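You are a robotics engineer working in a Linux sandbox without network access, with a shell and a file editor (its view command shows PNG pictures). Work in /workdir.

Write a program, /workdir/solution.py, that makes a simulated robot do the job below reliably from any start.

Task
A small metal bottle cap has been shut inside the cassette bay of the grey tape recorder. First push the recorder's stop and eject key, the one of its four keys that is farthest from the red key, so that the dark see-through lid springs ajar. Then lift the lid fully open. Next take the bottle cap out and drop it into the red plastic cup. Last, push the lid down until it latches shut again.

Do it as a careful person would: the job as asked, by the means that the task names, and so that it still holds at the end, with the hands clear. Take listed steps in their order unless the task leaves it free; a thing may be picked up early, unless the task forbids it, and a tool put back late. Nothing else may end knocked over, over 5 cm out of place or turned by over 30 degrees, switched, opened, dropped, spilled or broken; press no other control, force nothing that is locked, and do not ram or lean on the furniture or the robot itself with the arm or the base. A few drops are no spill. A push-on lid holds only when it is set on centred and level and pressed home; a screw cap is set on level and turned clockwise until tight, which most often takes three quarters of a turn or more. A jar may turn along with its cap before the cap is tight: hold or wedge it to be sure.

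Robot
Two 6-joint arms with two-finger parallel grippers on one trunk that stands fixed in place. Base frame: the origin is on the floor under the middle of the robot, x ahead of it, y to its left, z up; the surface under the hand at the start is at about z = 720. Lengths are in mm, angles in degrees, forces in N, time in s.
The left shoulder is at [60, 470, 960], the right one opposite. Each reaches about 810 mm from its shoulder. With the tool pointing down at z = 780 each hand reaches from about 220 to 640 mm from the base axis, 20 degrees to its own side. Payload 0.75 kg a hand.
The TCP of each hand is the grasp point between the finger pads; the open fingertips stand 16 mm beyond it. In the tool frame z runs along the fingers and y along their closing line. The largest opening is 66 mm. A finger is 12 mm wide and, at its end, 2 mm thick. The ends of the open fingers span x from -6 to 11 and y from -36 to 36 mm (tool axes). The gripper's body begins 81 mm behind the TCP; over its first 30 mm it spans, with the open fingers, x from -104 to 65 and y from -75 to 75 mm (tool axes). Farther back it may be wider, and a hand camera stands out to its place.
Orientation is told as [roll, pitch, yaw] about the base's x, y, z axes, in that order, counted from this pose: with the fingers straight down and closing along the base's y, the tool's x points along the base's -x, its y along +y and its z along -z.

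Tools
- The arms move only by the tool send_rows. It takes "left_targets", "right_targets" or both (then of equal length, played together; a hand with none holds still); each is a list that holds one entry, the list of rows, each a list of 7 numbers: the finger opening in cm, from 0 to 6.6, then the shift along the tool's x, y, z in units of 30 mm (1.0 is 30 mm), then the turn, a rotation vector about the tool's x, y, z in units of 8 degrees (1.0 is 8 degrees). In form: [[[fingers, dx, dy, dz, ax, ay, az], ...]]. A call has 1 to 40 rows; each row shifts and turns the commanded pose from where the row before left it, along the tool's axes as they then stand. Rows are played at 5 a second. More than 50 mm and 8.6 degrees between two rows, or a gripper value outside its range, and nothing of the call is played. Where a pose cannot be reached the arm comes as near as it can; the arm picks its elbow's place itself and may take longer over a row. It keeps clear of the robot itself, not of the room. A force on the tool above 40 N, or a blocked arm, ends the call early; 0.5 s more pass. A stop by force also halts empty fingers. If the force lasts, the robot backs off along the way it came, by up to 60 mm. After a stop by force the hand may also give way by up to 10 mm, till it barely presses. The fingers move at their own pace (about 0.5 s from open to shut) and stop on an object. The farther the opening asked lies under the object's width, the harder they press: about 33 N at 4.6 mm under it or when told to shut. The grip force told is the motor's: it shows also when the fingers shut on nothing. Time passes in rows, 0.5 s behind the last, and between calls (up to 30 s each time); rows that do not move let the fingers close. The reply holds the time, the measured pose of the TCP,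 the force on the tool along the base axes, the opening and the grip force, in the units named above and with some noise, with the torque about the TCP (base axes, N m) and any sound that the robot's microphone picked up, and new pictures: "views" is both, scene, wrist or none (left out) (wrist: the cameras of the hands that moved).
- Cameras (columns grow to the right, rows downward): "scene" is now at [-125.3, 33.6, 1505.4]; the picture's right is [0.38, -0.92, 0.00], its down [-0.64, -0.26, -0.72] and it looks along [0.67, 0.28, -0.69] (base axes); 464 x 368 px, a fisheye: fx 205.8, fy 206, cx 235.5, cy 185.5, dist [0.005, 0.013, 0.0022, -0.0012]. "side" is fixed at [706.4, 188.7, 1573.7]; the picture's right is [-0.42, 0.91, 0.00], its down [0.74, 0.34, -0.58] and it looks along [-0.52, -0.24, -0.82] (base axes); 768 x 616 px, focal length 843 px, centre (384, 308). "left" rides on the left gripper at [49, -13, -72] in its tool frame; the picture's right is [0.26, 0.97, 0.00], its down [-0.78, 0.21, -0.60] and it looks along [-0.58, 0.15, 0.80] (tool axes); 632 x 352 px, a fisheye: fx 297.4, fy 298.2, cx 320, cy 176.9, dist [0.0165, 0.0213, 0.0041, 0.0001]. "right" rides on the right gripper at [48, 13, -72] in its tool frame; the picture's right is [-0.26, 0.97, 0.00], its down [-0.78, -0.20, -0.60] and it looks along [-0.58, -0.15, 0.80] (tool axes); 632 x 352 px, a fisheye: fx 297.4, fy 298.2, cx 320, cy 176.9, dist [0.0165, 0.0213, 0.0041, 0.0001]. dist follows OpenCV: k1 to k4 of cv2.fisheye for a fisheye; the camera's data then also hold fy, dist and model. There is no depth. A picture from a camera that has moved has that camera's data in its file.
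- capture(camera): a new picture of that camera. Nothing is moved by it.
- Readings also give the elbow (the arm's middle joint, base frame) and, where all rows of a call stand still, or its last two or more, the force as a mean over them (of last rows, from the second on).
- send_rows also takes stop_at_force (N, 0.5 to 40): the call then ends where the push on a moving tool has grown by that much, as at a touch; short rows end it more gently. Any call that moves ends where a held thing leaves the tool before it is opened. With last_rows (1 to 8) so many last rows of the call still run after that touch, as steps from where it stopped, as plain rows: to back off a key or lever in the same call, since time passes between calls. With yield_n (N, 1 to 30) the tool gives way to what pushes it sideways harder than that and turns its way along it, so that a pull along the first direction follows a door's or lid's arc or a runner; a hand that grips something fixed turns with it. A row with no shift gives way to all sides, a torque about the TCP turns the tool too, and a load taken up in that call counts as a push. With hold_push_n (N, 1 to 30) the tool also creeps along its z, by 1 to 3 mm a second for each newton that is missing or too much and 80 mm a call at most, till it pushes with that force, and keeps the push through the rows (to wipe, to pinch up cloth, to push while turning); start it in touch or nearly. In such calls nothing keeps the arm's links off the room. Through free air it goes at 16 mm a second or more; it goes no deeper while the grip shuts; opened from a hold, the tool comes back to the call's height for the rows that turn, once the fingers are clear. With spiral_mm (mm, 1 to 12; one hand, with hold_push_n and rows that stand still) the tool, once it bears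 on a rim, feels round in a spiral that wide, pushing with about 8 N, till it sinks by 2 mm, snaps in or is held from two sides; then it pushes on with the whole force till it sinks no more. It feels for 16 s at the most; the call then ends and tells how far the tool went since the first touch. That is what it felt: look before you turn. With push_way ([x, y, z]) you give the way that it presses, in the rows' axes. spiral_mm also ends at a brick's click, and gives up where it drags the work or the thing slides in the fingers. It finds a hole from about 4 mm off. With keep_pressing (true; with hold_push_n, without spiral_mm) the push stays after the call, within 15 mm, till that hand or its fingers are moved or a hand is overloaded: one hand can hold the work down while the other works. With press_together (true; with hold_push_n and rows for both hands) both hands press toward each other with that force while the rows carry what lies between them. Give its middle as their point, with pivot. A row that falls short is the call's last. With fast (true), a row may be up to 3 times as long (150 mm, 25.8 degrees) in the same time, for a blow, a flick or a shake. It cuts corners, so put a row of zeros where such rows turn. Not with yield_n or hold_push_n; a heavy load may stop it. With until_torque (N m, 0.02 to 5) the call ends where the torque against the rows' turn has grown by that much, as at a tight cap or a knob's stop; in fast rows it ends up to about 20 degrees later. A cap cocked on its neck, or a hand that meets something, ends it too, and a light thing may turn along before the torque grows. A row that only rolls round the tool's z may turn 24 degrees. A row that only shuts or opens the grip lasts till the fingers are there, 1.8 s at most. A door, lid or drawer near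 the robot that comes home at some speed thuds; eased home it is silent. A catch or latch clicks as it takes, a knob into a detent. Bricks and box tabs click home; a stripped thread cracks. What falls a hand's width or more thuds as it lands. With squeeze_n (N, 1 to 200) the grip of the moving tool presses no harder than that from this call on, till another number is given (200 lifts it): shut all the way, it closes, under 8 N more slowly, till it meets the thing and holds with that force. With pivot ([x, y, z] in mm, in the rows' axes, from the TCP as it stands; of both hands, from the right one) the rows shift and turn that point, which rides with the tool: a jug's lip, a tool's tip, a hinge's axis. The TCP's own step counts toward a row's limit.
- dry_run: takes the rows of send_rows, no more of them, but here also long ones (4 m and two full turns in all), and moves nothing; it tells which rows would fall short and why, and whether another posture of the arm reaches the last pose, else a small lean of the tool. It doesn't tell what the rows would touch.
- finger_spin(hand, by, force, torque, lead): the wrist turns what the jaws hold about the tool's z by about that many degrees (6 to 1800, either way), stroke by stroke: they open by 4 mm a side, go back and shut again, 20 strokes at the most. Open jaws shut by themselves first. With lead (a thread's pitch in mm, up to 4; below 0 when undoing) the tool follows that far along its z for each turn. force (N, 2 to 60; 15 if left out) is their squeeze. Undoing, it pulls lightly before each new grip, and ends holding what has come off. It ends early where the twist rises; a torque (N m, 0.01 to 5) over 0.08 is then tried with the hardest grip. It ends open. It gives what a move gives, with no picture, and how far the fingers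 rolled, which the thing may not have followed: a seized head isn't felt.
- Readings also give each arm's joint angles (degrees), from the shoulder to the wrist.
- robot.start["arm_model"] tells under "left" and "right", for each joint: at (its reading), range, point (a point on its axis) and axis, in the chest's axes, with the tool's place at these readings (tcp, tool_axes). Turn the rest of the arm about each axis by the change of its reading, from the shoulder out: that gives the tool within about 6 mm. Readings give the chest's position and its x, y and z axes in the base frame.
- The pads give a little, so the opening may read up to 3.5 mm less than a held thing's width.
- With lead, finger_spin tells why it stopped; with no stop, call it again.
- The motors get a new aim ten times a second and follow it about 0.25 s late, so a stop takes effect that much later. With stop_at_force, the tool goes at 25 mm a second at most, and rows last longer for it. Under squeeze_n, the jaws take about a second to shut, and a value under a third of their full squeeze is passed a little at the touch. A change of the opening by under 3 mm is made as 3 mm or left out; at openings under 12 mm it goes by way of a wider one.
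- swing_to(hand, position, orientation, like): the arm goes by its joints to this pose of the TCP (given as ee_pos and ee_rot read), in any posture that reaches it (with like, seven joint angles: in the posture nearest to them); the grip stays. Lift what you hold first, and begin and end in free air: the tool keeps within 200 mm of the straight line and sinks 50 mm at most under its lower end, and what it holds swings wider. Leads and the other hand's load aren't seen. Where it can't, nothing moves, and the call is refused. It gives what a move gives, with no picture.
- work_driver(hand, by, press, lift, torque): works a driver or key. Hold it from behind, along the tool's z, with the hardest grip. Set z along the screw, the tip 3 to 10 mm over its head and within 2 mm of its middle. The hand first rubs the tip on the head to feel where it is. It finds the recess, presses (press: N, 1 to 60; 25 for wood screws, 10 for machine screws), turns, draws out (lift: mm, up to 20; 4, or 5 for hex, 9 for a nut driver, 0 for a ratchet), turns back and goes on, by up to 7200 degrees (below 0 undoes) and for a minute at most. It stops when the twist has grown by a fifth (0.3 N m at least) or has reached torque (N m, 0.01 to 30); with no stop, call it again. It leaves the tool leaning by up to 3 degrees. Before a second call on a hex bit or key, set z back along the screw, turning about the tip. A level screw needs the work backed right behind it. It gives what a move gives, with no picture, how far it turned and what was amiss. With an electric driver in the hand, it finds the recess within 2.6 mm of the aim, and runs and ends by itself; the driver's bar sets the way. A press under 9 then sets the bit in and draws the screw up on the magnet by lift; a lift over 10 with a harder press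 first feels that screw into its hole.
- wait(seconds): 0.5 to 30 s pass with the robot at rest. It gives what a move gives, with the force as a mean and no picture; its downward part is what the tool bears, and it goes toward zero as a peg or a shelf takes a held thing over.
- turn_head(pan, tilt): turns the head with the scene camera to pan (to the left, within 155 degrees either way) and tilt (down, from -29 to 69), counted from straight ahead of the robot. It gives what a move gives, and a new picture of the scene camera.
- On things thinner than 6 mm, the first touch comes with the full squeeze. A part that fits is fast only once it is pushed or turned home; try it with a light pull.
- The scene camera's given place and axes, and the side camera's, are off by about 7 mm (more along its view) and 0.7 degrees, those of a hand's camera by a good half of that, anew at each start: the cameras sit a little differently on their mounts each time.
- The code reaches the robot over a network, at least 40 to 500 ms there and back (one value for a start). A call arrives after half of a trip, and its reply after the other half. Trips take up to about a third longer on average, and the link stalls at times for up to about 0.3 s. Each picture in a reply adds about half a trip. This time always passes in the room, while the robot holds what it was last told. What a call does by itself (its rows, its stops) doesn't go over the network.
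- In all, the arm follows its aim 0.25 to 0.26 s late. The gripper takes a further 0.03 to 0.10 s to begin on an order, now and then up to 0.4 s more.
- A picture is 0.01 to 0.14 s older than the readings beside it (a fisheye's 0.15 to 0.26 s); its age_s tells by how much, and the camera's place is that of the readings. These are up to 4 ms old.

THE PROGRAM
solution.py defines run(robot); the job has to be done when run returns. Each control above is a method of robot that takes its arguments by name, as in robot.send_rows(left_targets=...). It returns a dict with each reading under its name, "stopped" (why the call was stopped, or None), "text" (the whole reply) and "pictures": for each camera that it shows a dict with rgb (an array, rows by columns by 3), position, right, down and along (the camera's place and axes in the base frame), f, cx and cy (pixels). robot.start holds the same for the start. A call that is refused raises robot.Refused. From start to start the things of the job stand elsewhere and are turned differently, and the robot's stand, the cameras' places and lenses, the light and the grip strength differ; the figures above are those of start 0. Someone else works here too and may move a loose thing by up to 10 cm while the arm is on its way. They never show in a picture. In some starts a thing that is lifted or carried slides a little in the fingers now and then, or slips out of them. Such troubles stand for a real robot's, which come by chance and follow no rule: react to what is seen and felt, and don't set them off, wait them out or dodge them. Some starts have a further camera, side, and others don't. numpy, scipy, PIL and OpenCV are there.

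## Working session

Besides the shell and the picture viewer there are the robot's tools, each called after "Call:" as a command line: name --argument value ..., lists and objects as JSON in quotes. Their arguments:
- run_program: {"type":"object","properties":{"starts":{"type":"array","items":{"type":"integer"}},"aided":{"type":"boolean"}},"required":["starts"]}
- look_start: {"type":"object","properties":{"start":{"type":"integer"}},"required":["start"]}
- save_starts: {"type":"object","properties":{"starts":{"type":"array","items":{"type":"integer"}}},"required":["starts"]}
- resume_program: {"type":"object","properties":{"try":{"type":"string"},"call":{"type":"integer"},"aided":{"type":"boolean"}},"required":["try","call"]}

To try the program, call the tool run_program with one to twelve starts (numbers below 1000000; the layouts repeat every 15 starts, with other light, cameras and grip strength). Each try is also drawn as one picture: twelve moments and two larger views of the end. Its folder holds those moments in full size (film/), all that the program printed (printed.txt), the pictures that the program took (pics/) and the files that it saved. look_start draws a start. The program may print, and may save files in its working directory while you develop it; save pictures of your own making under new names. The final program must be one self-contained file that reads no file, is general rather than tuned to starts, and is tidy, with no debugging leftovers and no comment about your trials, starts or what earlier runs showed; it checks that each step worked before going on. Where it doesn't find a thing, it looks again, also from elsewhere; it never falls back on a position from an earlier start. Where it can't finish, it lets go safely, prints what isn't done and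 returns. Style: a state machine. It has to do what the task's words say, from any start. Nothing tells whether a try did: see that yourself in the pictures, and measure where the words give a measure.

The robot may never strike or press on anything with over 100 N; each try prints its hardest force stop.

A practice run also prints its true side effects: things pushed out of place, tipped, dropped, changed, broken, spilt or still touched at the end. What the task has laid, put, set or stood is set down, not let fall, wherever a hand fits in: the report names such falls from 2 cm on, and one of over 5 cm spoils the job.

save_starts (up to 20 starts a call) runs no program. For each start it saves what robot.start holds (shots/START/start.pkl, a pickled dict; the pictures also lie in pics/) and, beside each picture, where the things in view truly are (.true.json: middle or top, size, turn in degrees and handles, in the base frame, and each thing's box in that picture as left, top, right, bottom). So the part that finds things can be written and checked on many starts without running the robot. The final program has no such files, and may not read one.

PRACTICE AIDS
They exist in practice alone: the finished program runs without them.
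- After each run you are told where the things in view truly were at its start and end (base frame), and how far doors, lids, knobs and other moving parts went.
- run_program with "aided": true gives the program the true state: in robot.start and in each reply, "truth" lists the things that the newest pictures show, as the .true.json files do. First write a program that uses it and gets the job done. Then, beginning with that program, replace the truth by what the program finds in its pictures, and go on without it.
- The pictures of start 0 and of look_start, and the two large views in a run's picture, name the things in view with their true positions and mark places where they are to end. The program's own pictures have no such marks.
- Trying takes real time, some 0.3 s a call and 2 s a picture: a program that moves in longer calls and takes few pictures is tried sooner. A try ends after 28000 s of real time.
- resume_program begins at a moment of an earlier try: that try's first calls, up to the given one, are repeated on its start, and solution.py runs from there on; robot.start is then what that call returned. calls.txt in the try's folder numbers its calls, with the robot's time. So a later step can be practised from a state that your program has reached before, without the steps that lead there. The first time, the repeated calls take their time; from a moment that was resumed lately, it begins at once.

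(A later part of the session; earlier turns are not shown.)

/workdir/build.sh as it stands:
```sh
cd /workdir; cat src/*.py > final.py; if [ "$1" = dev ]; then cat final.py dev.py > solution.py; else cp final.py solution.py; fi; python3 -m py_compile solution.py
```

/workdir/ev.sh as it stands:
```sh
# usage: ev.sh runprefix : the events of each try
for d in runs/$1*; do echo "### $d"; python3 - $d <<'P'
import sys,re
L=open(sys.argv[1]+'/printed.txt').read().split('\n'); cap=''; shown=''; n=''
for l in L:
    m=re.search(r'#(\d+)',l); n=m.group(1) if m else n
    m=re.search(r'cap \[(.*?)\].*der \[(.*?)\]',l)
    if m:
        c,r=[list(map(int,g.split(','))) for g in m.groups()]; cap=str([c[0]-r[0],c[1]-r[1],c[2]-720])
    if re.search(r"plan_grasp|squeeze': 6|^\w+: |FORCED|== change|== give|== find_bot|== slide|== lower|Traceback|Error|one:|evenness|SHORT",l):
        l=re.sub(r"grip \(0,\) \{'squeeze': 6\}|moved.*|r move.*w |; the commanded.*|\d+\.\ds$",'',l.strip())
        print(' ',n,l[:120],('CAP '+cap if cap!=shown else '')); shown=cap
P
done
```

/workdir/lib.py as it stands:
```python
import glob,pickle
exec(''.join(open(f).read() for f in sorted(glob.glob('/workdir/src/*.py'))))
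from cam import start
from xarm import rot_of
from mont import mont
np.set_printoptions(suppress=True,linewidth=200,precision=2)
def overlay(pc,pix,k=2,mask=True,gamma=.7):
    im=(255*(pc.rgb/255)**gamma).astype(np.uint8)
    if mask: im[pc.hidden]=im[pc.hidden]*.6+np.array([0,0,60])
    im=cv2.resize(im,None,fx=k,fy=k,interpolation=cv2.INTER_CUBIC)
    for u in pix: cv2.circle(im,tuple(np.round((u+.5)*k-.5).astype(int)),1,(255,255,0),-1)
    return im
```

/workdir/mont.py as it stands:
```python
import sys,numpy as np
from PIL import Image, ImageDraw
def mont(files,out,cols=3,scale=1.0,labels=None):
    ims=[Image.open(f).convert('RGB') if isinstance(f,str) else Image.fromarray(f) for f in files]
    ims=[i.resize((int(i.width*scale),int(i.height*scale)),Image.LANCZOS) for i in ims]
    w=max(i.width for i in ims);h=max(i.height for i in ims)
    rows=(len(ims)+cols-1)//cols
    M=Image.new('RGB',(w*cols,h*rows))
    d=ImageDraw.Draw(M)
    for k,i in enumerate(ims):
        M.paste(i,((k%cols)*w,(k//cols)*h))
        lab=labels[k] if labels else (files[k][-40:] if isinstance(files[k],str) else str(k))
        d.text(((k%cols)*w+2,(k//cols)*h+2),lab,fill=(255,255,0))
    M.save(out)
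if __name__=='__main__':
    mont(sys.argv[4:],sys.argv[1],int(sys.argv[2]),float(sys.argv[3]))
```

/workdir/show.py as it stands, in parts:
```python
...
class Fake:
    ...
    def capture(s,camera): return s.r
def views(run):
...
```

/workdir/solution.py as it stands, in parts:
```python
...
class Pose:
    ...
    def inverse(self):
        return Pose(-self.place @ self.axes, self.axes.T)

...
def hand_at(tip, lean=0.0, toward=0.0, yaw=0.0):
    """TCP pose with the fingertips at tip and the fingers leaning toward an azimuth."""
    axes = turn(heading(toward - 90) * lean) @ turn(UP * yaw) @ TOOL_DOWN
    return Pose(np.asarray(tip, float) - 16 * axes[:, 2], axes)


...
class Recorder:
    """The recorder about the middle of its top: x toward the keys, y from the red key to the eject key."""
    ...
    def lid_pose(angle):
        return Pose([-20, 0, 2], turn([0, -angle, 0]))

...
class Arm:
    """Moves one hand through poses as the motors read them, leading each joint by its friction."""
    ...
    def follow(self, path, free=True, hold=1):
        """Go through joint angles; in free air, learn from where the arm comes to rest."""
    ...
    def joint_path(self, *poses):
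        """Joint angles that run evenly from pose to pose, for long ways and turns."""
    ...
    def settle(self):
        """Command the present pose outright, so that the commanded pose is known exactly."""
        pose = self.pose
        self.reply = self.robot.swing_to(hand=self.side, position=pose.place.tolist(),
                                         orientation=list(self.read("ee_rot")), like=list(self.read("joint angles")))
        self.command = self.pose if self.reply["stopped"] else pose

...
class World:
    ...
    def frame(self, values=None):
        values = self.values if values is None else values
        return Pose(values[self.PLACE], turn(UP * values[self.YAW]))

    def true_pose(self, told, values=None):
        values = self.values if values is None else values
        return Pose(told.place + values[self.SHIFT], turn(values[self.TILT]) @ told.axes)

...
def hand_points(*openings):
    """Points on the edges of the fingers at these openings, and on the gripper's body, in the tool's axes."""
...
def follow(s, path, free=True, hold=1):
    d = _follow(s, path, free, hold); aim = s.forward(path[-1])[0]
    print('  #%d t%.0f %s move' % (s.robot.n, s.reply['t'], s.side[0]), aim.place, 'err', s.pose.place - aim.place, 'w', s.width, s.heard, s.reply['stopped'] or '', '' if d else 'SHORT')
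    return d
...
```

Call:
run_program --starts '[120,121,123,125,131,134]' --aided true

```text
start 120: the program ran to its end; ended at 843 s after 302 calls; force stops 0; side effects: none; picture: runs/031_start120/film.png
truly, at the start (base frame, mm): tape stop and eject button middle [532.0, -79.0, 777.0], slid to -0.0 (shut 0.0, open 4.0); cassette lid middle [466.0, -130.0, 775.0], turned to -0.0 degrees (shut 0.0, open 100.0); plastic cup middle [311.0, 112.0, 770.0], turned 136.0 degrees; lid middle [320.0, 220.0, 930.0], turned 90.0 degrees; water bottle middle [320.0, 220.0, 826.0], turned 90.0 degrees; recorder plug middle [310.0, -10.0, 754.0], turned 90.0 degrees; recorder cord middle [426.0, 2.0, 733.0]; tape record button middle [532.0, -181.0, 777.0], slid to -0.0 (shut 0.0, open 4.0); tape recorder middle [440.0, -130.0, 746.0], turned 90.0 degrees; tape play button middle [532.0, -147.0, 777.0], slid to -0.0 (shut 0.0, open 4.0); tape rewind button middle [532.0, -113.0, 777.0], slid to -0.0 (shut 0.0, open 4.0); headphones middle [466.0, -385.0, 758.0], turned -90.0 degrees; record cleaning mat middle [600.0, 135.0, 721.0], turned 90.0 degrees; flight case plug middle [310.0, -500.0, 754.0], turned 90.0 degrees; cassette middle [665.0, -250.0, 725.0], turned 107.0 degrees
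truly, at the end (base frame, mm): tape stop and eject button middle [535.0, -77.0, 777.0], slid to -0.0 (shut 0.0, open 4.0); cassette lid middle [469.0, -127.0, 775.0], turned to -0.0 degrees (shut 0.0, open 100.0); plastic cup middle [311.0, 111.0, 770.0], turned 136.0 degrees; lid middle [320.0, 220.0, 930.0], turned 90.0 degrees; tape rewind button middle [535.0, -111.0, 777.0], slid to -0.0 (shut 0.0, open 4.0); tape play button middle [535.0, -145.0, 777.0], slid to -0.0 (shut 0.0, open 4.0); tape record button middle [535.0, -179.0, 777.0], slid to -0.0 (shut 0.0, open 4.0); tape recorder middle [443.0, -127.0, 746.0], turned 90.0 degrees; recorder plug middle [310.0, -10.0, 754.0], turned 90.0 degrees; recorder cord middle [426.0, 4.0, 733.0]; water bottle middle [320.0, 220.0, 826.0], turned 90.0 degrees; headphones middle [466.0, -385.0, 758.0], turned -90.0 degrees; cassette middle [690.0, -110.0, 725.0], turned 81.0 degrees; cassette middle [665.0, -250.0, 725.0], turned 107.0 degrees; record cleaning mat middle [600.0, 135.0, 721.0], turned 90.0 degrees; sponge middle [680.0, -400.0, 736.0]
truly, parts that move: tape stop and eject button slides from 0 (shut) to 4 (open) mm: -0 at the start, -0 to 4 on the way, -0 at the end; cassette lid turns from 0 (shut) to 100 (open) degrees: -0 at the start, -0 to 100 on the way, -0 at the end; tape record button slides from 0 (shut) to 4 (open) mm: -0 at the start, -0 to -0 on the way, -0 at the end; tape play button slides from 0 (shut) to 4 (open) mm: -0 at the start, -0 to -0 on the way, -0 at the end; tape rewind button slides from 0 (shut) to 4 (open) mm: -0 at the start, -0 to -0 on the way, -0 at the end
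                                                                                                                                                                                                                                                                                                                                                                                                                                                                                                                                                                                                                                                                                                                                                                                                                                                                                                                                                                                                                                                                                                                                                                                                                                                                                                                                                                                                                                                                                                                                                                                                                                                                                                                                                                                                                                                                                                                                                  
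change_hands get_bearings find_recorder find_cup press_key open_lid find_cap plan_pick take_cap find_cap plan_pick take_cap back_off get_bearings find_recorder find_cap plan_pick slide_cap find_cap plan_pick slide_cap find_cap plan_pick take_cap back_off get_bearings find_recorder find_cap plan_pick take_cap find_cap plan_pick take_cap back_off get_bearings find_recorder find_cap plan_pick slide_cap back_off get_bearings find_recorder find_cap plan_pick take_cap back_off get_bearings find_recorder find_cap plan_pick slide_cap find_cap plan_pick slide_cap find_cap plan_pick take_cap drop_cap check_cup close_lid finish

start 121: the program ran to its end; ended at 443 s after 181 calls; force stops 0; side effects: none; picture: runs/031_start121/film.png
truly, at the start (base frame, mm): tape stop and eject button middle [582.0, -129.0, 777.0], slid to -0.0 (shut 0.0, open 4.0); cassette lid middle [516.0, -180.0, 775.0], turned to -0.0 degrees (shut 0.0, open 100.0); plastic cup middle [321.0, 56.0, 770.0], turned -172.0 degrees; lid middle [370.0, 170.0, 930.0], turned 90.0 degrees; water bottle middle [370.0, 170.0, 826.0], turned 90.0 degrees; recorder plug middle [360.0, -60.0, 754.0], turned 90.0 degrees; recorder cord middle [476.0, -48.0, 733.0]; headphones middle [516.0, -435.0, 758.0], turned -90.0 degrees; tape record button middle [582.0, -231.0, 777.0], slid to -0.0 (shut 0.0, open 4.0); tape recorder middle [490.0, -180.0, 746.0], turned 90.0 degrees; tape play button middle [582.0, -197.0, 777.0], slid to -0.0 (shut 0.0, open 4.0); flight case plug middle [360.0, -550.0, 754.0], turned 90.0 degrees; tape rewind button middle [582.0, -163.0, 777.0], slid to -0.0 (shut 0.0, open 4.0); record cleaning mat middle [650.0, 85.0, 721.0], turned 90.0 degrees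; flight case cord middle [478.0, -617.0, 735.0]
truly, at the end (base frame, mm): tape stop and eject button middle [581.0, -128.0, 777.0], slid to -0.0 (shut 0.0, open 4.0); cassette lid middle [515.0, -178.0, 775.0], turned to -0.0 degrees (shut 0.0, open 100.0); plastic cup middle [321.0, 56.0, 770.0], turned -172.0 degrees; tape rewind button middle [581.0, -162.0, 777.0], slid to -0.0 (shut 0.0, open 4.0); tape play button middle [580.0, -196.0, 777.0], slid to -0.0 (shut 0.0, open 4.0); tape record button middle [580.0, -230.0, 777.0], slid to -0.0 (shut 0.0, open 4.0); tape recorder middle [489.0, -178.0, 746.0], turned 89.0 degrees; lid middle [370.0, 170.0, 930.0], turned 90.0 degrees; recorder plug middle [360.0, -60.0, 754.0], turned 90.0 degrees; recorder cord middle [475.0, -47.0, 733.0]; headphones middle [516.0, -435.0, 758.0], turned -90.0 degrees; water bottle middle [370.0, 170.0, 826.0], turned 90.0 degrees; cassette middle [740.0, -160.0, 725.0], turned 81.0 degrees; cassette middle [715.0, -300.0, 725.0], turned 107.0 degrees; record cleaning mat middle [650.0, 85.0, 721.0], turned 90.0 degrees; sponge middle [730.0, -450.0, 736.0]
truly, parts that move: tape stop and eject button slides from 0 (shut) to 4 (open) mm: -0 at the start, -0 to 3.9 on the way, -0 at the end; cassette lid turns from 0 (shut) to 100 (open) degrees: -0 at the start, -0 to 100 on the way, -0 at the end; tape record button slides from 0 (shut) to 4 (open) mm: -0 at the start, -0 to -0 on the way, -0 at the end; tape play button slides from 0 (shut) to 4 (open) mm: -0 at the start, -0 to -0 on the way, -0 at the end; tape rewind button slides from 0 (shut) to 4 (open) mm: -0 at the start, -0 to -0 on the way, -0 at the end
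                                                                                                                                                                                                                                                                                                                                                                                                                                                                                                                                                                                                                                                                                                                                                                                                                                                                                                                                                                                                                                                                                                                                                                                                                                                                                                                                                                                                                                                                                                                                                                                                                                                                                                                                                                                                                                                                                                                                                                                                                                                                                                                                                                                                                                          
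change_hands get_bearings find_recorder find_cup press_key open_lid find_cap plan_pick take_cap find_cap plan_pick slide_cap find_cap plan_pick take_cap find_cap plan_pick take_cap back_off get_bearings find_recorder find_cap plan_pick take_cap back_off get_bearings find_recorder find_cap plan_pick take_cap drop_cap check_cup close_lid finish

start 123: the program ran to its end; ended at 614 s after 190 calls; force stops 0; side effects: none; picture: runs/031_start123/film.png
truly, at the start (base frame, mm): tape stop and eject button middle [582.0, -79.0, 777.0], slid to -0.0 (shut 0.0, open 4.0); cassette lid middle [516.0, -130.0, 775.0], turned to -0.0 degrees (shut 0.0, open 100.0); plastic cup middle [435.0, 133.0, 770.0], turned -88.0 degrees; lid middle [370.0, 220.0, 930.0], turned 90.0 degrees; water bottle middle [370.0, 220.0, 826.0], turned 90.0 degrees; recorder plug middle [360.0, -10.0, 754.0], turned 90.0 degrees; recorder cord middle [476.0, 2.0, 733.0]; tape recorder middle [490.0, -130.0, 746.0], turned 90.0 degrees; tape record button middle [582.0, -181.0, 777.0], slid to -0.0 (shut 0.0, open 4.0); tape play button middle [582.0, -147.0, 777.0], slid to -0.0 (shut 0.0, open 4.0); tape rewind button middle [582.0, -113.0, 777.0], slid to -0.0 (shut 0.0, open 4.0); headphones middle [516.0, -385.0, 758.0], turned -90.0 degrees; record cleaning mat middle [650.0, 135.0, 721.0], turned 90.0 degrees
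truly, at the end (base frame, mm): tape stop and eject button middle [581.0, -79.0, 777.0], slid to -0.0 (shut 0.0, open 4.0); cassette lid middle [516.0, -131.0, 775.0], turned to -0.0 degrees (shut 0.0, open 100.0); bottle cap middle [504.0, -92.0, 757.0], turned -125.0 degrees; plastic cup middle [435.0, 133.0, 770.0], turned -88.0 degrees; lid middle [370.0, 220.0, 930.0], turned 90.0 degrees; tape play button middle [582.0, -147.0, 777.0], slid to -0.0 (shut 0.0, open 4.0); tape rewind button middle [581.0, -113.0, 777.0], slid to -0.0 (shut 0.0, open 4.0); tape record button middle [582.0, -181.0, 777.0], slid to -0.0 (shut 0.0, open 4.0); tape recorder middle [490.0, -131.0, 746.0], turned 91.0 degrees; recorder plug middle [360.0, -10.0, 754.0], turned 90.0 degrees; recorder cord middle [475.0, 2.0, 733.0]; water bottle middle [370.0, 220.0, 826.0], turned 90.0 degrees; headphones middle [516.0, -385.0, 758.0], turned -90.0 degrees; cassette middle [740.0, -110.0, 725.0], turned 81.0 degrees; cassette middle [715.0, -250.0, 725.0], turned 107.0 degrees; record cleaning mat middle [650.0, 135.0, 721.0], turned 90.0 degrees
truly, parts that move: tape stop and eject button slides from 0 (shut) to 4 (open) mm: -0 at the start, -0 to 3.2 on the way, -0 at the end; cassette lid turns from 0 (shut) to 100 (open) degrees: -0 at the start, -0 to 100 on the way, -0 at the end; tape record button slides from 0 (shut) to 4 (open) mm: -0 at the start, -0 to -0 on the way, -0 at the end; tape play button slides from 0 (shut) to 4 (open) mm: -0 at the start, -0 to -0 on the way, -0 at the end; tape rewind button slides from 0 (shut) to 4 (open) mm: -0 at the start, -0 to -0 on the way, -0 at the end
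                                                                                                                                                                                                                                                                                                                                                                                                                                                                                                                                                                                                                                                                                                                                                                                                                                                                                                                                                                                                                                                                                                                                                                                                                                                                                                                                                                                                                                                                                                                                                                                                                                                                                                                                                                                                                                                                                                                                                                                                                                                                                                                  
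change_hands get_bearings find_recorder find_cup press_key open_lid find_cap plan_pick take_cap find_cap plan_pick take_cap find_cap plan_pick slide_cap find_cap plan_pick slide_cap find_cap plan_pick slide_cap find_cap plan_pick slide_cap find_cap plan_pick change_hands get_bearings find_cap plan_pick change_hands get_bearings find_recorder find_cap plan_pick change_hands get_bearings find_cap plan_pick change_hands get_bearings find_recorder close_lid finish

start 125: the program ran to its end; ended at 395 s after 144 calls; force stops 0; side effects: none; picture: runs/031_start125/film.png
truly, at the start (base frame, mm): tape stop and eject button middle [582.0, -79.0, 777.0], slid to -0.0 (shut 0.0, open 4.0); cassette lid middle [516.0, -130.0, 775.0], turned to -0.0 degrees (shut 0.0, open 100.0); plastic cup middle [348.0, 132.0, 770.0], turned 79.0 degrees; lid middle [370.0, 220.0, 930.0], turned 90.0 degrees; water bottle middle [370.0, 220.0, 826.0], turned 90.0 degrees; recorder plug middle [360.0, -10.0, 754.0], turned 90.0 degrees; recorder cord middle [476.0, 2.0, 733.0]; headphones middle [516.0, -385.0, 758.0], turned -90.0 degrees; tape recorder middle [490.0, -130.0, 746.0], turned 90.0 degrees; tape record button middle [582.0, -181.0, 777.0], slid to -0.0 (shut 0.0, open 4.0); tape play button middle [582.0, -147.0, 777.0], slid to -0.0 (shut 0.0, open 4.0); tape rewind button middle [582.0, -113.0, 777.0], slid to -0.0 (shut 0.0, open 4.0); flight case plug middle [360.0, -500.0, 754.0], turned 90.0 degrees; record cleaning mat middle [650.0, 135.0, 721.0], turned 90.0 degrees
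truly, at the end (base frame, mm): tape stop and eject button middle [582.0, -79.0, 777.0], slid to -0.0 (shut 0.0, open 4.0); cassette lid middle [516.0, -130.0, 775.0], turned to -0.0 degrees (shut 0.0, open 100.0); bottle cap middle [528.0, -85.0, 764.0], turned -38.0 degrees; plastic cup middle [348.0, 132.0, 770.0], turned 79.0 degrees; lid middle [370.0, 220.0, 930.0], turned 90.0 degrees; tape play button middle [582.0, -147.0, 777.0], slid to -0.0 (shut 0.0, open 4.0); tape rewind button middle [582.0, -113.0, 777.0], slid to -0.0 (shut 0.0, open 4.0); tape record button middle [582.0, -181.0, 777.0], slid to -0.0 (shut 0.0, open 4.0); tape recorder middle [490.0, -130.0, 746.0], turned 90.0 degrees; recorder plug middle [360.0, -10.0, 754.0], turned 90.0 degrees; recorder cord middle [476.0, 2.0, 733.0]; water bottle middle [370.0, 220.0, 826.0], turned 90.0 degrees; headphones middle [516.0, -385.0, 758.0], turned -90.0 degrees; cassette middle [740.0, -110.0, 725.0], turned 81.0 degrees; cassette middle [715.0, -250.0, 725.0], turned 107.0 degrees; record cleaning mat middle [650.0, 135.0, 721.0], turned 90.0 degrees
truly, parts that move: tape stop and eject button slides from 0 (shut) to 4 (open) mm: -0 at the start, -0 to 3.3 on the way, -0 at the end; cassette lid turns from 0 (shut) to 100 (open) degrees: -0 at the start, -0 to 100 on the way, -0 at the end; tape record button slides from 0 (shut) to 4 (open) mm: -0 at the start, -0 to -0 on the way, -0 at the end; tape play button slides from 0 (shut) to 4 (open) mm: -0 at the start, -0 to -0 on the way, -0 at the end; tape rewind button slides from 0 (shut) to 4 (open) mm: -0 at the start, -0 to -0 on the way, -0 at the end
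                                                                                                                                                                                                                                                                                                                                                                                                                                                                                                                                                                                                                                                                                                                                                                                                                                                                                                                                                                                                                                                                                                                                                                                                                                                                                                                                                                                                                                                                                                                                                                                                                                                                                                                                                                                                                                                                                                                                                                                                                                                                                                                                                                                                  
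change_hands get_bearings find_recorder find_cup press_key open_lid find_cap plan_pick take_cap find_cap plan_pick take_cap back_off get_bearings find_recorder find_cap plan_pick change_hands get_bearings find_cap plan_pick change_hands get_bearings find_recorder find_cap plan_pick change_hands get_bearings find_cap plan_pick change_hands get_bearings find_recorder close_lid finish

start 131: the program ran to its end; ended at 573 s after 211 calls; force stops 0; side effects: none; picture: runs/031_start131/film.png
truly, at the start (base frame, mm): tape stop and eject button middle [532.0, -129.0, 777.0], slid to -0.0 (shut 0.0, open 4.0); cassette lid middle [466.0, -180.0, 775.0], turned to -0.0 degrees (shut 0.0, open 100.0); plastic cup middle [397.0, 71.0, 770.0], turned -7.0 degrees; lid middle [320.0, 170.0, 930.0], turned 90.0 degrees; water bottle middle [320.0, 170.0, 826.0], turned 90.0 degrees; recorder plug middle [310.0, -60.0, 754.0], turned 90.0 degrees; recorder cord middle [426.0, -48.0, 733.0]; headphones middle [466.0, -435.0, 758.0], turned -90.0 degrees; tape record button middle [532.0, -231.0, 777.0], slid to -0.0 (shut 0.0, open 4.0); tape play button middle [532.0, -197.0, 777.0], slid to -0.0 (shut 0.0, open 4.0); tape recorder middle [440.0, -180.0, 746.0], turned 90.0 degrees; tape rewind button middle [532.0, -163.0, 777.0], slid to -0.0 (shut 0.0, open 4.0); flight case plug middle [310.0, -550.0, 754.0], turned 90.0 degrees; record cleaning mat middle [600.0, 85.0, 721.0], turned 90.0 degrees
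truly, at the end (base frame, mm): tape stop and eject button middle [533.0, -128.0, 777.0], slid to -0.0 (shut 0.0, open 4.0); cassette lid middle [467.0, -179.0, 775.0], turned to -0.0 degrees (shut 0.0, open 100.0); plastic cup middle [397.0, 71.0, 770.0], turned -7.0 degrees; tape rewind button middle [533.0, -162.0, 777.0], slid to -0.0 (shut 0.0, open 4.0); tape play button middle [533.0, -196.0, 777.0], slid to -0.0 (shut 0.0, open 4.0); tape record button middle [533.0, -230.0, 777.0], slid to -0.0 (shut 0.0, open 4.0); tape recorder middle [441.0, -179.0, 746.0], turned 90.0 degrees; lid middle [320.0, 170.0, 930.0], turned 90.0 degrees; recorder plug middle [310.0, -60.0, 754.0], turned 90.0 degrees; recorder cord middle [426.0, -47.0, 733.0]; headphones middle [466.0, -435.0, 758.0], turned -90.0 degrees; water bottle middle [320.0, 170.0, 826.0], turned 90.0 degrees; cassette middle [690.0, -160.0, 725.0], turned 81.0 degrees; cassette middle [665.0, -300.0, 725.0], turned 107.0 degrees; record cleaning mat middle [600.0, 85.0, 721.0], turned 90.0 degrees; sponge middle [680.0, -450.0, 736.0]
truly, parts that move: tape stop and eject button slides from 0 (shut) to 4 (open) mm: -0 at the start, -0 to 4 on the way, -0 at the end; cassette lid turns from 0 (shut) to 100 (open) degrees: -0 at the start, -0 to 100 on the way, -0 at the end; tape record button slides from 0 (shut) to 4 (open) mm: -0 at the start, -0 to -0 on the way, -0 at the end; tape play button slides from 0 (shut) to 4 (open) mm: -0 at the start, -0 to -0 on the way, -0 at the end; tape rewind button slides from 0 (shut) to 4 (open) mm: -0 at the start, -0 to -0 on the way, -0 at the end
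                                                                                                                                                                                                                                                                                                                                                                                                                                                                                                                                                                                                                                                                                                                                                                                                                                                                                                                                                                                                                                                                                                                                                                                                                                                                                                                                                                                                                                                                                                                                                                                                                                                                                                                                                                                                                                                                                                                                                                                                                                                                                                                                             
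change_hands get_bearings find_recorder find_cup press_key open_lid find_cap plan_pick take_cap find_cap plan_pick slide_cap find_cap plan_pick take_cap find_cap plan_pick take_cap back_off get_bearings find_recorder find_cap plan_pick take_cap back_off get_bearings find_recorder find_cap plan_pick take_cap back_off get_bearings find_recorder find_cap plan_pick slide_cap find_cap plan_pick take_cap drop_cap check_cup close_lid finish

start 134: the program ran to its end; ended at 867 s after 278 calls; force stops 0; side effects: recorder was pushed out of place; picture: runs/031_start134/film.png
truly, at the start (base frame, mm): tape stop and eject button middle [582.0, -129.0, 777.0], slid to -0.0 (shut 0.0, open 4.0); cassette lid middle [516.0, -180.0, 775.0], turned to -0.0 degrees (shut 0.0, open 100.0); plastic cup middle [352.0, 54.0, 770.0], turned -110.0 degrees; lid middle [370.0, 170.0, 930.0], turned 90.0 degrees; water bottle middle [370.0, 170.0, 826.0], turned 90.0 degrees; recorder plug middle [360.0, -60.0, 754.0], turned 90.0 degrees; recorder cord middle [476.0, -48.0, 733.0]; tape recorder middle [490.0, -180.0, 746.0], turned 90.0 degrees; tape record button middle [582.0, -231.0, 777.0], slid to -0.0 (shut 0.0, open 4.0); tape play button middle [582.0, -197.0, 777.0], slid to -0.0 (shut 0.0, open 4.0); tape rewind button middle [582.0, -163.0, 777.0], slid to -0.0 (shut 0.0, open 4.0); headphones middle [516.0, -435.0, 758.0], turned -90.0 degrees; record cleaning mat middle [650.0, 85.0, 721.0], turned 90.0 degrees
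truly, at the end (base frame, mm): tape stop and eject button middle [579.0, -175.0, 777.0], slid to -0.0 (shut 0.0, open 4.0); cassette lid middle [519.0, -232.0, 775.0], turned to -0.0 degrees (shut 0.0, open 100.0); bottle cap middle [352.0, 59.0, 727.0], turned -96.0 degrees; plastic cup middle [352.0, 54.0, 770.0], turned -110.0 degrees; tape play button middle [586.0, -243.0, 777.0], slid to -0.0 (shut 0.0, open 4.0); tape rewind button middle [582.0, -209.0, 777.0], slid to -0.0 (shut 0.0, open 4.0); tape record button middle [589.0, -277.0, 777.0], slid to -0.0 (shut 0.0, open 4.0); lid middle [370.0, 170.0, 930.0], turned 90.0 degrees; tape recorder middle [492.0, -235.0, 746.0], turned 95.0 degrees; recorder cord middle [477.0, -82.0, 733.0]; headphones middle [516.0, -435.0, 758.0], turned -90.0 degrees; recorder plug middle [360.0, -60.0, 754.0], turned 90.0 degrees; water bottle middle [370.0, 170.0, 826.0], turned 90.0 degrees; cassette middle [715.0, -300.0, 725.0], turned 107.0 degrees; cassette middle [740.0, -160.0, 725.0], turned 81.0 degrees; flight case plug middle [360.0, -550.0, 754.0], turned 90.0 degrees
truly, parts that move: tape stop and eject button slides from 0 (shut) to 4 (open) mm: -0 at the start, -0 to 4 on the way, -0 at the end; cassette lid turns from 0 (shut) to 100 (open) degrees: -0 at the start, -0 to 100 on the way, -0 at the end; tape record button slides from 0 (shut) to 4 (open) mm: -0 at the start, -0 to -0 on the way, -0 at the end; tape play button slides from 0 (shut) to 4 (open) mm: -0 at the start, -0 to -0 on the way, -0 at the end; tape rewind button slides from 0 (shut) to 4 (open) mm: -0 at the start, -0 to -0 on the way, -0 at the end
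                                                                                                                                                                                                                                                                                                                                                                                                                                                                                                                                                                                                                                                                                                                                                                                                                                                                                                                                                                                                                                                                                                                                                                                                                                                                                                                                                                                                                                                                                                                                                                                                                                                                                                                                                                                                                                                                                                                                                                                                     
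change_hands get_bearings find_recorder find_cup press_key open_lid find_cap plan_pick take_cap find_cap plan_pick slide_cap find_cap plan_pick take_cap find_cap plan_pick slide_cap find_cap plan_pick slide_cap find_cap plan_pick slide_cap find_cap plan_pick slide_cap find_cap plan_pick change_hands get_bearings find_cap plan_pick change_hands get_bearings find_recorder open_lid find_cap plan_pick slide_cap find_cap plan_pick take_cap back_off get_bearings find_recorder find_cap plan_pick take_cap drop_cap back_off get_bearings find_recorder find_cap close_lid finish
```

```bash
cd /workdir && sh ev.sh 031_ | grep -v "== slide" | cut -c1-140
```

```text
### runs/031_start120
   == change_hands 
  45 plan_grasp r [ 17.7  -0.4 -18. ] lid 101 (25, 135, 1.2)  CAP [18, 0, 37]
  59 #59  w 29.1 F 6.5  
  66 FORCED DROP at [ 18.7 -44.9 -18. ] CAP [18, -45, 123]
  74 plan_grasp r [ 18.2 -44.5 -18. ] lid 100 (-25, 55, -0.5)  CAP [18, -44, 37]
  87 #87  w 28.5 F 6.6  CAP [19, -44, 37]
  89 #89 t201 the measured one SHORT 
  89 take_cap: the cap has left the fingers 
  101 plan_grasp r [ 15.5 -47.8 -18. ] lid 100 None  CAP [16, -47, 37]
  101 plan_grasp push (array([-12.9, -15.3]), 1, 15, 170, -0.2, array([14.1, 16.9]))  
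  117 plan_grasp r [ 16.4 -46.9 -18. ] lid 100 None  CAP [16, -46, 37]
  117 plan_grasp push (array([-12.9, -15.3]), 1, 25, -180, -0.7, array([14.1, 16.9]))  
  133 plan_grasp r [ 31.5 -29.8 -18. ] lid 100 (10, 175, 3.2)  CAP [31, -29, 37]
  147 #147  w 29.4 F 5.8  
  149 #149 t393 the measured one SHORT 
  149 take_cap: the cap has left the fingers 
  161 plan_grasp r [ 33.4 -28.7 -18. ] lid 100 (10, 170, 3.4)  CAP [33, -28, 37]
  175 #175  w 29.1 F 5.8  
  182 FORCED DROP at [ 16.6  45.4 -18. ] CAP [12, 47, 127]
  186 plan_grasp r [ 13.   44.3 -18. ] lid 100 (35, 130, -0.9)  CAP [12, 49, 37]
  195 take_cap: something is in the way of the fingers 
  205 plan_grasp r [ 13.4  44.1 -18. ] lid 100 (30, 130, -0.8)  
  205 plan_grasp push (array([-10. ,  17.3]), -1, 5, -160, 0.1, array([ 4.5, -7.8]))  
  212 slide_cap: something is in the way of the fingers 
  222 plan_grasp r [ 13.3  43.8 -18. ] lid 100 (35, 130, 0.1)  CAP [12, 48, 37]
  231 take_cap: something is in the way of the fingers 
  241 plan_grasp r [ 12.6  47.7 -18. ] lid 100 None  CAP [13, 49, 37]
  241 plan_grasp push (array([-19.7,  -3.5]), 1, 15, -180, -0.5, array([15.8,  2.8]))  
  255 plan_grasp r [ 23.6  48.5 -18. ] lid 100 None  CAP [23, 48, 37]
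  255 plan_grasp push (array([-15.3,  12.9]), -1, -5, -160, -0.7, array([ 16.1, -13.5]))  
  269 plan_grasp r [ 27.3  38.3 -18. ] lid 100 (-5, 55, -1.0)  CAP [27, 39, 37]
  282 #282  w 28.2 F 7.4  
  293 cup evenness -0.01 [316.8 101.3 720.8] CAP [-126, 247, 7]
  302 Done: the cap is in the cup and the lid is latched. 
### runs/031_start121
   == change_hands 
  39 plan_grasp r [ 17.5  -0.1 -18. ] lid 101 (25, 135, 1.0)  CAP [18, 0, 37]
  52 #52  w 29.2 F 7.6  
  59 FORCED DROP at [ 21.1 -45.  -18. ] CAP [18, -44, 128]
  65 plan_grasp r [ 17.8 -44.6 -18. ] lid 100 None  CAP [17, -44, 37]
  65 plan_grasp push (array([-14.8, -17.6]), 1, 15, -180, 0.8, array([16.1, 19.2]))  
  82 plan_grasp r [ 33.2 -28.4 -18. ] lid 100 (10, 170, 3.7)  CAP [33, -28, 37]
  97 #97  w 29.2 F 6.5  CAP [33, -29, 37]
  104 FORCED DROP at [ 14.9  44.9 -18. ] CAP [15, 43, 119]
  108 plan_grasp r [ 13.9  41.5 -18. ] lid 100 (35, 130, 0.7)  CAP [14, 43, 37]
  117 take_cap: something is in the way of the fingers 
  127 plan_grasp r [ 14.2  41.6 -18. ] lid 101 (35, 130, 0.9)  CAP [14, 42, 37]
  136 take_cap: something is in the way of the fingers 
  146 plan_grasp r [ 13.8  43.4 -18. ] lid 100 (-35, -55, 0.5)  CAP [14, 43, 37]
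  160 #160  w 28.1 F 6.8  
  171 cup evenness -0.22 [332.7  39.  719.9] CAP [-162, 231, 7]
  181 Done: the cap is in the cup and the lid is latched. 
### runs/031_start123
   == change_hands 
  39 plan_grasp r [ 17.6   0.  -18. ] lid 101 (30, 130, 1.2)  CAP [18, 0, 37]
  53 #53  w 29.2 F 6.4  
  60 FORCED DROP at [ 21.7 -45.  -18. ] CAP [22, -43, 130]
  66 plan_grasp r [ 19.2 -42.  -18. ] lid 100 (25, 110, -1.0)  CAP [19, -42, 37]
  79 #79  w 27.8 F 7.2  
  86 FORCED DROP at [ 24.5  45.  -18. ] CAP [34, 51, 133]
  90 plan_grasp r [ 13.6  40.6 -18. ] lid 100 None  CAP [13, 44, 37]
  90 plan_grasp push (array([-10. ,  17.3]), 1, 5, 20, 0.1, array([ 2.5, -4.3]))  
  104 plan_grasp r [ 15.4  39.  -18. ] lid 100 None  CAP [15, 39, 37]
  104 plan_grasp push (array([-12.9,  15.3]), 1, 5, 20, 0.1, array([ 2.6, -3.1]))  
  118 plan_grasp r [ 14.9  39.2 -18. ] lid 100 None  
  118 plan_grasp push (array([-12.9,  15.3]), 1, 5, 20, -0.2, array([ 2.6, -3.1]))  
  132 plan_grasp r [ 14.9  39.4 -18. ] lid 100 None  CAP [14, 39, 37]
  132 plan_grasp push (array([-10. ,  17.3]), 1, 5, 20, -0.5, array([ 2. , -3.5]))  
  147 == change_hands 
  155 plan_grasp l [ 14.9  38.1 -18. ] lid 100 None  
  155 plan_grasp push None  
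  155 == change_hands 
  165 plan_grasp r [ 15.8  36.3 -18. ] lid 100 None  
  165 plan_grasp push None  
  165 == change_hands 
  173 plan_grasp l [ 14.9  38.3 -18. ] lid 100 None  
  173 plan_grasp push None  
  173 == change_hands 
  190 Not done: the cap is not in the cup. 
### runs/031_start125
   == change_hands 
  39 plan_grasp r [ 17.5  -0.4 -18. ] lid 101 (30, 130, 1.2)  CAP [18, 0, 37]
  52 #52  w 29.2 F 4.3  
  59 FORCED DROP at [ 24.7 -45.1 -18. ] CAP [24, -43, 127]
  65 plan_grasp r [ 22.6 -40.6 -18. ] lid 100 (30, 105, -0.4)  CAP [23, -41, 37]
  80 #80  w 27.9 F 5.8  
  86 #86 t195 the measured one SHORT CAP [33, 43, 129]
  86 drop_cap: the cap has left the fingers 
  99 plan_grasp r [ 39.6  47.2 -18. ] lid 100 None  CAP [39, 46, 44]
  99 plan_grasp push None  
  99 == change_hands 
  107 plan_grasp l [ 40.2  45.5 -18. ] lid 100 None  
  107 plan_grasp push None  
  107 == change_hands 
  119 plan_grasp r [ 40.   46.8 -18. ] lid 100 None  
  119 plan_grasp push None  
  119 == change_hands 
  127 plan_grasp l [ 40.3  45.5 -18. ] lid 100 None  
  127 plan_grasp push None  
  127 == change_hands 
  144 Not done: the cap is not in the cup. CAP [38, 45, 44]
### runs/031_start131
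   == change_hands 
  39 plan_grasp r [ 18.   0. -18.] lid 101 (25, 135, 1.2)  CAP [18, 0, 37]
  52 #52  w 29.0 F 5.6  
  59 FORCED DROP at [ 21.9 -44.9 -18. ] CAP [26, -41, 128]
  65 plan_grasp r [ 23.8 -44.6 -18. ] lid 100 None  CAP [23, -44, 37]
  65 plan_grasp push (array([-19.9, -16.7]), 1, 25, -180, 2.0, array([19.9, 16.7]))  
  83 plan_grasp r [ 35.6 -33.  -18. ] lid 100 (10, 175, 0.3)  CAP [35, -32, 37]
  96 #96  w 29.4 F 6.3  
  103 FORCED DROP at [ 17.4  45.  -18. ] CAP [14, 41, 123]
  107 plan_grasp r [ 13.2  42.6 -18. ] lid 100 (35, 130, 0.4)  CAP [13, 44, 37]
  116 take_cap: something is in the way of the fingers 
  126 plan_grasp r [ 13.   44.6 -18. ] lid 101 (35, 130, -1.0)  CAP [13, 45, 37]
  135 take_cap: something is in the way of the fingers 
  145 plan_grasp r [ 13.6  42.7 -18. ] lid 100 (35, 130, 0.3)  CAP [12, 45, 37]
  154 take_cap: something is in the way of the fingers 
  164 plan_grasp r [ 13.2  45.  -18. ] lid 100 (-35, -55, -0.8)  
  164 plan_grasp push (array([-10. ,  17.3]), -1, 5, -170, 0.1, array([ 5.5, -9.5]))  
  178 plan_grasp r [ 14.9  39.3 -18. ] lid 100 (35, 130, 1.8)  CAP [14, 39, 37]
  191 #191  w 28.7 F 7.8  
  202 cup evenness -0.13 [399.2  60.4 719.2] CAP [-41, 245, 7]
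  211 Done: the cap is in the cup and the lid is latched. 
### runs/031_start134
   == change_hands 
  39 plan_grasp r [ 17.8  -0.5 -18. ] lid 101 (30, 130, 1.2)  CAP [18, 0, 37]
  52 #52  w 29.4 F 4.8  
  59 FORCED DROP at [ 17.5 -45.  -18. ] CAP [20, -46, 127]
  66 plan_grasp r [ 16.6 -43.2 -18. ] lid 100 None  CAP [17, -43, 37]
  66 plan_grasp push (array([-15.3, -12.9]), -1, -25, -20, -0.3, array([16.9, 14.1]))  
  83 plan_grasp r [ 28.8 -33.6 -18. ] lid 100 (10, -170, 1.3)  CAP [28, -33, 37]
  100 #100  w 29.4 F 4.0  
  107 FORCED DROP at [ 22.1  45.2 -18. ] CAP [22, 43, 129]
  111 plan_grasp r [ 23.8  44.  -18. ] lid 100 None  CAP [23, 44, 37]
  111 plan_grasp push (array([-10. ,  17.3]), -1, -5, -170, 0.2, array([ 11. , -19.1]))  
  125 plan_grasp r [ 24.9  40.4 -18. ] lid 100 None  CAP [23, 42, 37]
  125 plan_grasp push (array([-11.5,  19.9]), -1, -5, -170, 0.7, array([ 12.5, -21.7]))  
  140 plan_grasp r [ 25.   39.3 -18. ] lid 100 None  CAP [23, 41, 37]
  140 plan_grasp push (array([-11.5,  19.9]), -1, -5, -170, 0.8, array([ 12.5, -21.7]))  
  154 plan_grasp r [ 25.4  39.3 -18. ] lid 100 None  
  154 plan_grasp push (array([-11.5,  19.9]), -1, -5, -170, 1.1, array([ 12.5, -21.7]))  
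  168 == change_hands CAP [22, 41, 37]
  176 plan_grasp l [ 25.5  38.8 -18. ] lid 100 None  
  176 plan_grasp push None  
  176 == change_hands 
  200 plan_grasp r [ 25.2  39.4 -18. ] lid 101 None  CAP [22, 42, 37]
  200 plan_grasp push (array([-11.5,  19.9]), -1, -5, -170, 0.9, array([ 12.5, -21.7]))  
  215 plan_grasp r [ 25.1  39.  -18. ] lid 101 (15, -120, -0.2)  
  229 #229  w 28.8 F 3.8  
  230 #230 t737 the measured one SHORT 
  230 take_cap: the cap has left the fingers 
  240 plan_grasp r [ 25.5  38.1 -18. ] lid 95 (-10, 60, -0.8)  CAP [22, 41, 37]
  253 #253  w 29.4 F 4.5  
  256 #256 t800 the measured one SHORT 
  256 drop_cap: the cap has left the fingers 
  269 cup evenness -0.10 [361.8  51.3 717.6] CAP [-140, 294, 7]
  278 Done: the cap is in the cup and the lid is latched. 
```

```bash
cd /workdir && grep -E "move|look" runs/031_start134/printed.txt | awk '{n=substr($1,2)+0} n>=113 && n<=139' | cut -c1-110; python3 show.py 031_start134 116,118,120,134 1 2
```

```text
  #113 t324 r move [496.7 -92.5 845.3] err [-0.  -0.8 -0.8] w 50.9   
  #114 t326 r move [496.8 -92.5 805.3] err [ 1.5 -0.2  0.6] w 50.9   
  #115 look  LID 100.0 cap [513, -136, 757] cup [352, 54, 770] der [490, -180, 746]
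  #116 t329 r move [497.2 -95.8 788.4] err [-0.1  0.8  0.1] w 50.9   
  #117 look  LID 100.0 cap [513, -136, 757] cup [352, 54, 770] der [490, -180, 746]
  #118 t332 r move [497.4 -96.1 775.9] err [-0.8  0.5 -1.5] w 50.9   
  #119 look  LID 100.0 cap [513, -136, 757] cup [352, 54, 770] der [490, -180, 746]
  #120 t335 r move [496.9 -96.3 765.3] err [-0.2  1.   3.6] w 51.2   
  #121 t338 r move [ 507.9 -115.4  765.3] err [-4.2  9.9  5.1] w 50.9   
  #122 t340 r move [ 503.7 -105.5  825.6] err [ 0.8  0.3 -0.4] w 50.9   
  #123 t342 r move [ 492.7 -114.5  885.6] err [-1.5  0.4  1.7] w 50.9   
  #124 t347 r move [ 510.4 -211.   913.1] err [1.5 0.8 0. ] w 65.9   
  #125 look  LID 94.2 cap [512, -147, 757] cup [352, 54, 770] der [489, -189, 746]
  #126 t382 r move [ 484.9 -109.2  885.1] err [-0.5 -0.9 -0.1] w 50.9   
  #127 t384 r move [496.5 -99.7 845.5] err [0.3 0.6 0.3] w 50.9   
  #128 t386 r move [496.5 -99.7 805.5] err [-0.2 -0.1 -1.4] w 50.9   
  #129 look  LID 94.2 cap [512, -147, 757] cup [352, 54, 770] der [489, -189, 746]
  #130 t389 r move [ 495.  -104.3  787.4] err [ 1.2  0.1 -0.8] w 50.9   
  #131 look  LID 94.2 cap [512, -147, 757] cup [352, 54, 770] der [489, -189, 746]
  #132 t392 r move [ 494.8 -105.   775.8] err [-0.  -0.2  0.9] w 50.9   
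  #133 look  LID 94.2 cap [512, -147, 757] cup [352, 54, 770] der [489, -189, 746]
  #134 t395 r move [ 494.5 -105.1  766.4] err [-0.1  0.1  2.3] w 51.2   
  #135 t396 r move [ 494.5 -105.1  763.9] err [-0.   0.2  4.7] w 51.2   
  #136 t400 r move [ 507.  -126.7  763.9] err [-3.8  9.9  6.5] w 50.9   
  #137 t402 r move [ 503.2 -116.8  825.2] err [0.7 0.2 1.3] w 50.9   
  #138 t403 r move [ 492.1 -125.8  885.2] err [1.2 0.3 1.7] w 50.9   
  #139 t408 r move [ 508.3 -219.9  912.7] err [0.7 0.8 1. ] w 65.9   Traceback (most recent call last):
  File "/workdir/show.py", line 23, in <module>
    mont(ims,'/workdir/v/a.png',cols,labels=lab)
    ~~~~^^^^^^^^^^^^^^^^^^^^^^^^^^^^^^^^^^^^^^^^
  File "/workdir/mont.py", line 6, in mont
    w=max(i.width for i in ims);h=max(i.height for i in ims)
ValueError: max() iterable argument is empty
```

View /workdir/v/a.png

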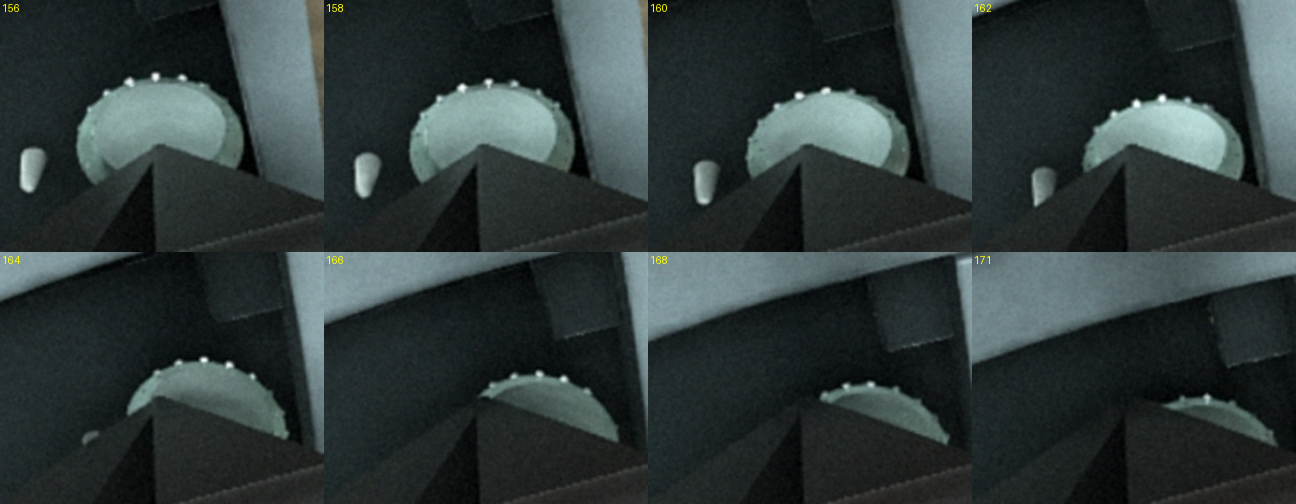

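```bash
cd /workdir && cat > exp4.py <<'P'
def _run(robot):
    arm=Arm(robot,'left'); arm.settle()
    for tip,lean,tw,yaw in (([400,60,900],50,-60,-60-180),([420,30,860],65,-65,-65)):
        try:
            arm.follow(arm.joint_path(hand_at(tip,lean,tw,yaw)),hold=2); robot.capture(camera='left')
        except Exception as e: print('XX',repr(e))
    for c in ('scene','side'):
        try: robot.capture(camera=c)
        except Exception as e: print('XX',repr(e))
P
sh build.sh dev; python3 mkres.py 031_start134 119 >> solution.py; sed -i 's/arm=Arm(robot,.left.); arm.settle()/now=robot.start; robot.start=SAVED[0]; arm=Arm(robot,"left"); arm.reply=now; arm.settle()/' exp4.py; cat exp4.py >> solution.py; python3 -m py_compile solution.py
cat > t56.py <<'P'
from show import *
for e,W in views(sys.argv[1]):
    if e['n']==int(sys.argv[2]): break
F=W.frame(); h=W.true_pose(W.told); print(W.values); pts=h(hand_points(50)); 
L=(F*Recorder.lid_pose(W.lid)).inverse()(pts)
for box in (Recorder.PLATE,Recorder.TAB):
    b=np.maximum(np.subtract(box[0],L),np.subtract(L,box[1])); d=np.linalg.norm(np.maximum(b,0),axis=1); i=d.argmin(); print(d[i],hand_points(50)[i],F.inverse()(pts[i]))
print('tcp',F.inverse()(h.place),'axes',F.axes.T@h.axes)
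P
python3 t56.py 031_start134 119
```

```text
[ 503.56 -185.61  769.24    1.25  100.19   14.26   -3.64    1.63    4.77    0.71   -2.74]
6.576115036885312 [-33.    31.38 -58.  ] [-23.58  48.9   61.96]
23.53902422060357 [-25.    58.46 -73.  ] [-12.85  23.2   77.67]
tcp [ 9.   85.44  6.82] axes [[ 0.98  0.15  0.08]
 [ 0.15 -0.99  0.01]
 [ 0.08  0.   -1.  ]]
```

Call:
resume_program --try "031_start134" --call 121

```text
start 134: the program ran to its end; ended at 356 s after 8 calls; force stops 0; side effects: water tipped; water was pushed out of place; recorder lid is still touched; water/cap was dropped, not set down; picture: runs/032_start134/film.png
truly, at the start (base frame, mm): tape stop and eject button middle [582.0, -129.0, 777.0], slid to -0.0 (shut 0.0, open 4.0); cassette lid middle [516.0, -180.0, 775.0], turned to -0.0 degrees (shut 0.0, open 100.0); plastic cup middle [352.0, 54.0, 770.0], turned -110.0 degrees; lid middle [370.0, 170.0, 930.0], turned 90.0 degrees; water bottle middle [370.0, 170.0, 826.0], turned 90.0 degrees; recorder plug middle [360.0, -60.0, 754.0], turned 90.0 degrees; recorder cord middle [476.0, -48.0, 733.0]; tape recorder middle [490.0, -180.0, 746.0], turned 90.0 degrees; tape record button middle [582.0, -231.0, 777.0], slid to -0.0 (shut 0.0, open 4.0); tape play button middle [582.0, -197.0, 777.0], slid to -0.0 (shut 0.0, open 4.0); tape rewind button middle [582.0, -163.0, 777.0], slid to -0.0 (shut 0.0, open 4.0); headphones middle [516.0, -435.0, 758.0], turned -90.0 degrees; record cleaning mat middle [650.0, 85.0, 721.0], turned 90.0 degrees
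truly, at the end (base frame, mm): tape stop and eject button middle [579.0, -135.0, 777.0], slid to -0.0 (shut 0.0, open 4.0); cassette lid middle [466.0, -190.0, 820.0], turned to 92.7 degrees (shut 0.0, open 100.0); bottle cap middle [512.0, -148.0, 757.0], turned 102.0 degrees; plastic cup middle [352.0, 54.0, 770.0], turned -110.0 degrees; recorder cord middle [475.0, -53.0, 732.0]; tape recorder middle [489.0, -190.0, 746.0], turned 92.0 degrees; tape rewind button middle [580.0, -169.0, 777.0], slid to -0.0 (shut 0.0, open 4.0); tape play button middle [581.0, -203.0, 777.0], slid to -0.0 (shut 0.0, open 4.0); water bottle middle [485.0, 96.0, 753.0], turned 74.0 degrees; recorder plug middle [360.0, -60.0, 754.0], turned 90.0 degrees; tape record button middle [583.0, -237.0, 777.0], slid to -0.0 (shut 0.0, open 4.0); lid middle [582.0, 61.0, 755.0], turned 74.0 degrees; record cleaning mat middle [650.0, 85.0, 721.0], turned 90.0 degrees; cassette middle [740.0, -160.0, 725.0], turned 81.0 degrees; headphones middle [516.0, -435.0, 758.0], turned -90.0 degrees; sponge middle [730.0, -450.0, 736.0]
truly, parts that move: tape stop and eject button slides from 0 (shut) to 4 (open) mm: -0 at the start, -0 to 4 on the way, -0 at the end; cassette lid turns from 0 (shut) to 100 (open) degrees: -0 at the start, -0 to 100 on the way, 92.7 at the end; tape record button slides from 0 (shut) to 4 (open) mm: -0 at the start, -0 to -0 on the way, -0 at the end; tape play button slides from 0 (shut) to 4 (open) mm: -0 at the start, -0 to -0 on the way, -0 at the end; tape rewind button slides from 0 (shut) to 4 (open) mm: -0 at the start, -0 to -0 on the way, -0 at the end
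```

```bash
cd /workdir && grep XX runs/032_*/printed.txt; ls runs/032_*/pics/*.png | tail -5; python3 - <<'P'
from lib import *
from PIL import Image
fs=sorted(glob.glob('runs/032_*/pics/*.png'))[-3:]
mont([np.array(Image.open(f).convert('RGB')) for f in fs],'v/a.png',2,labels=[f[-13:] for f in fs])
P
```

```text
runs/032_start134/pics/155_left.png
runs/032_start134/pics/158_left.png
runs/032_start134/pics/159_scene.png
runs/032_start134/pics/160_side.png
```

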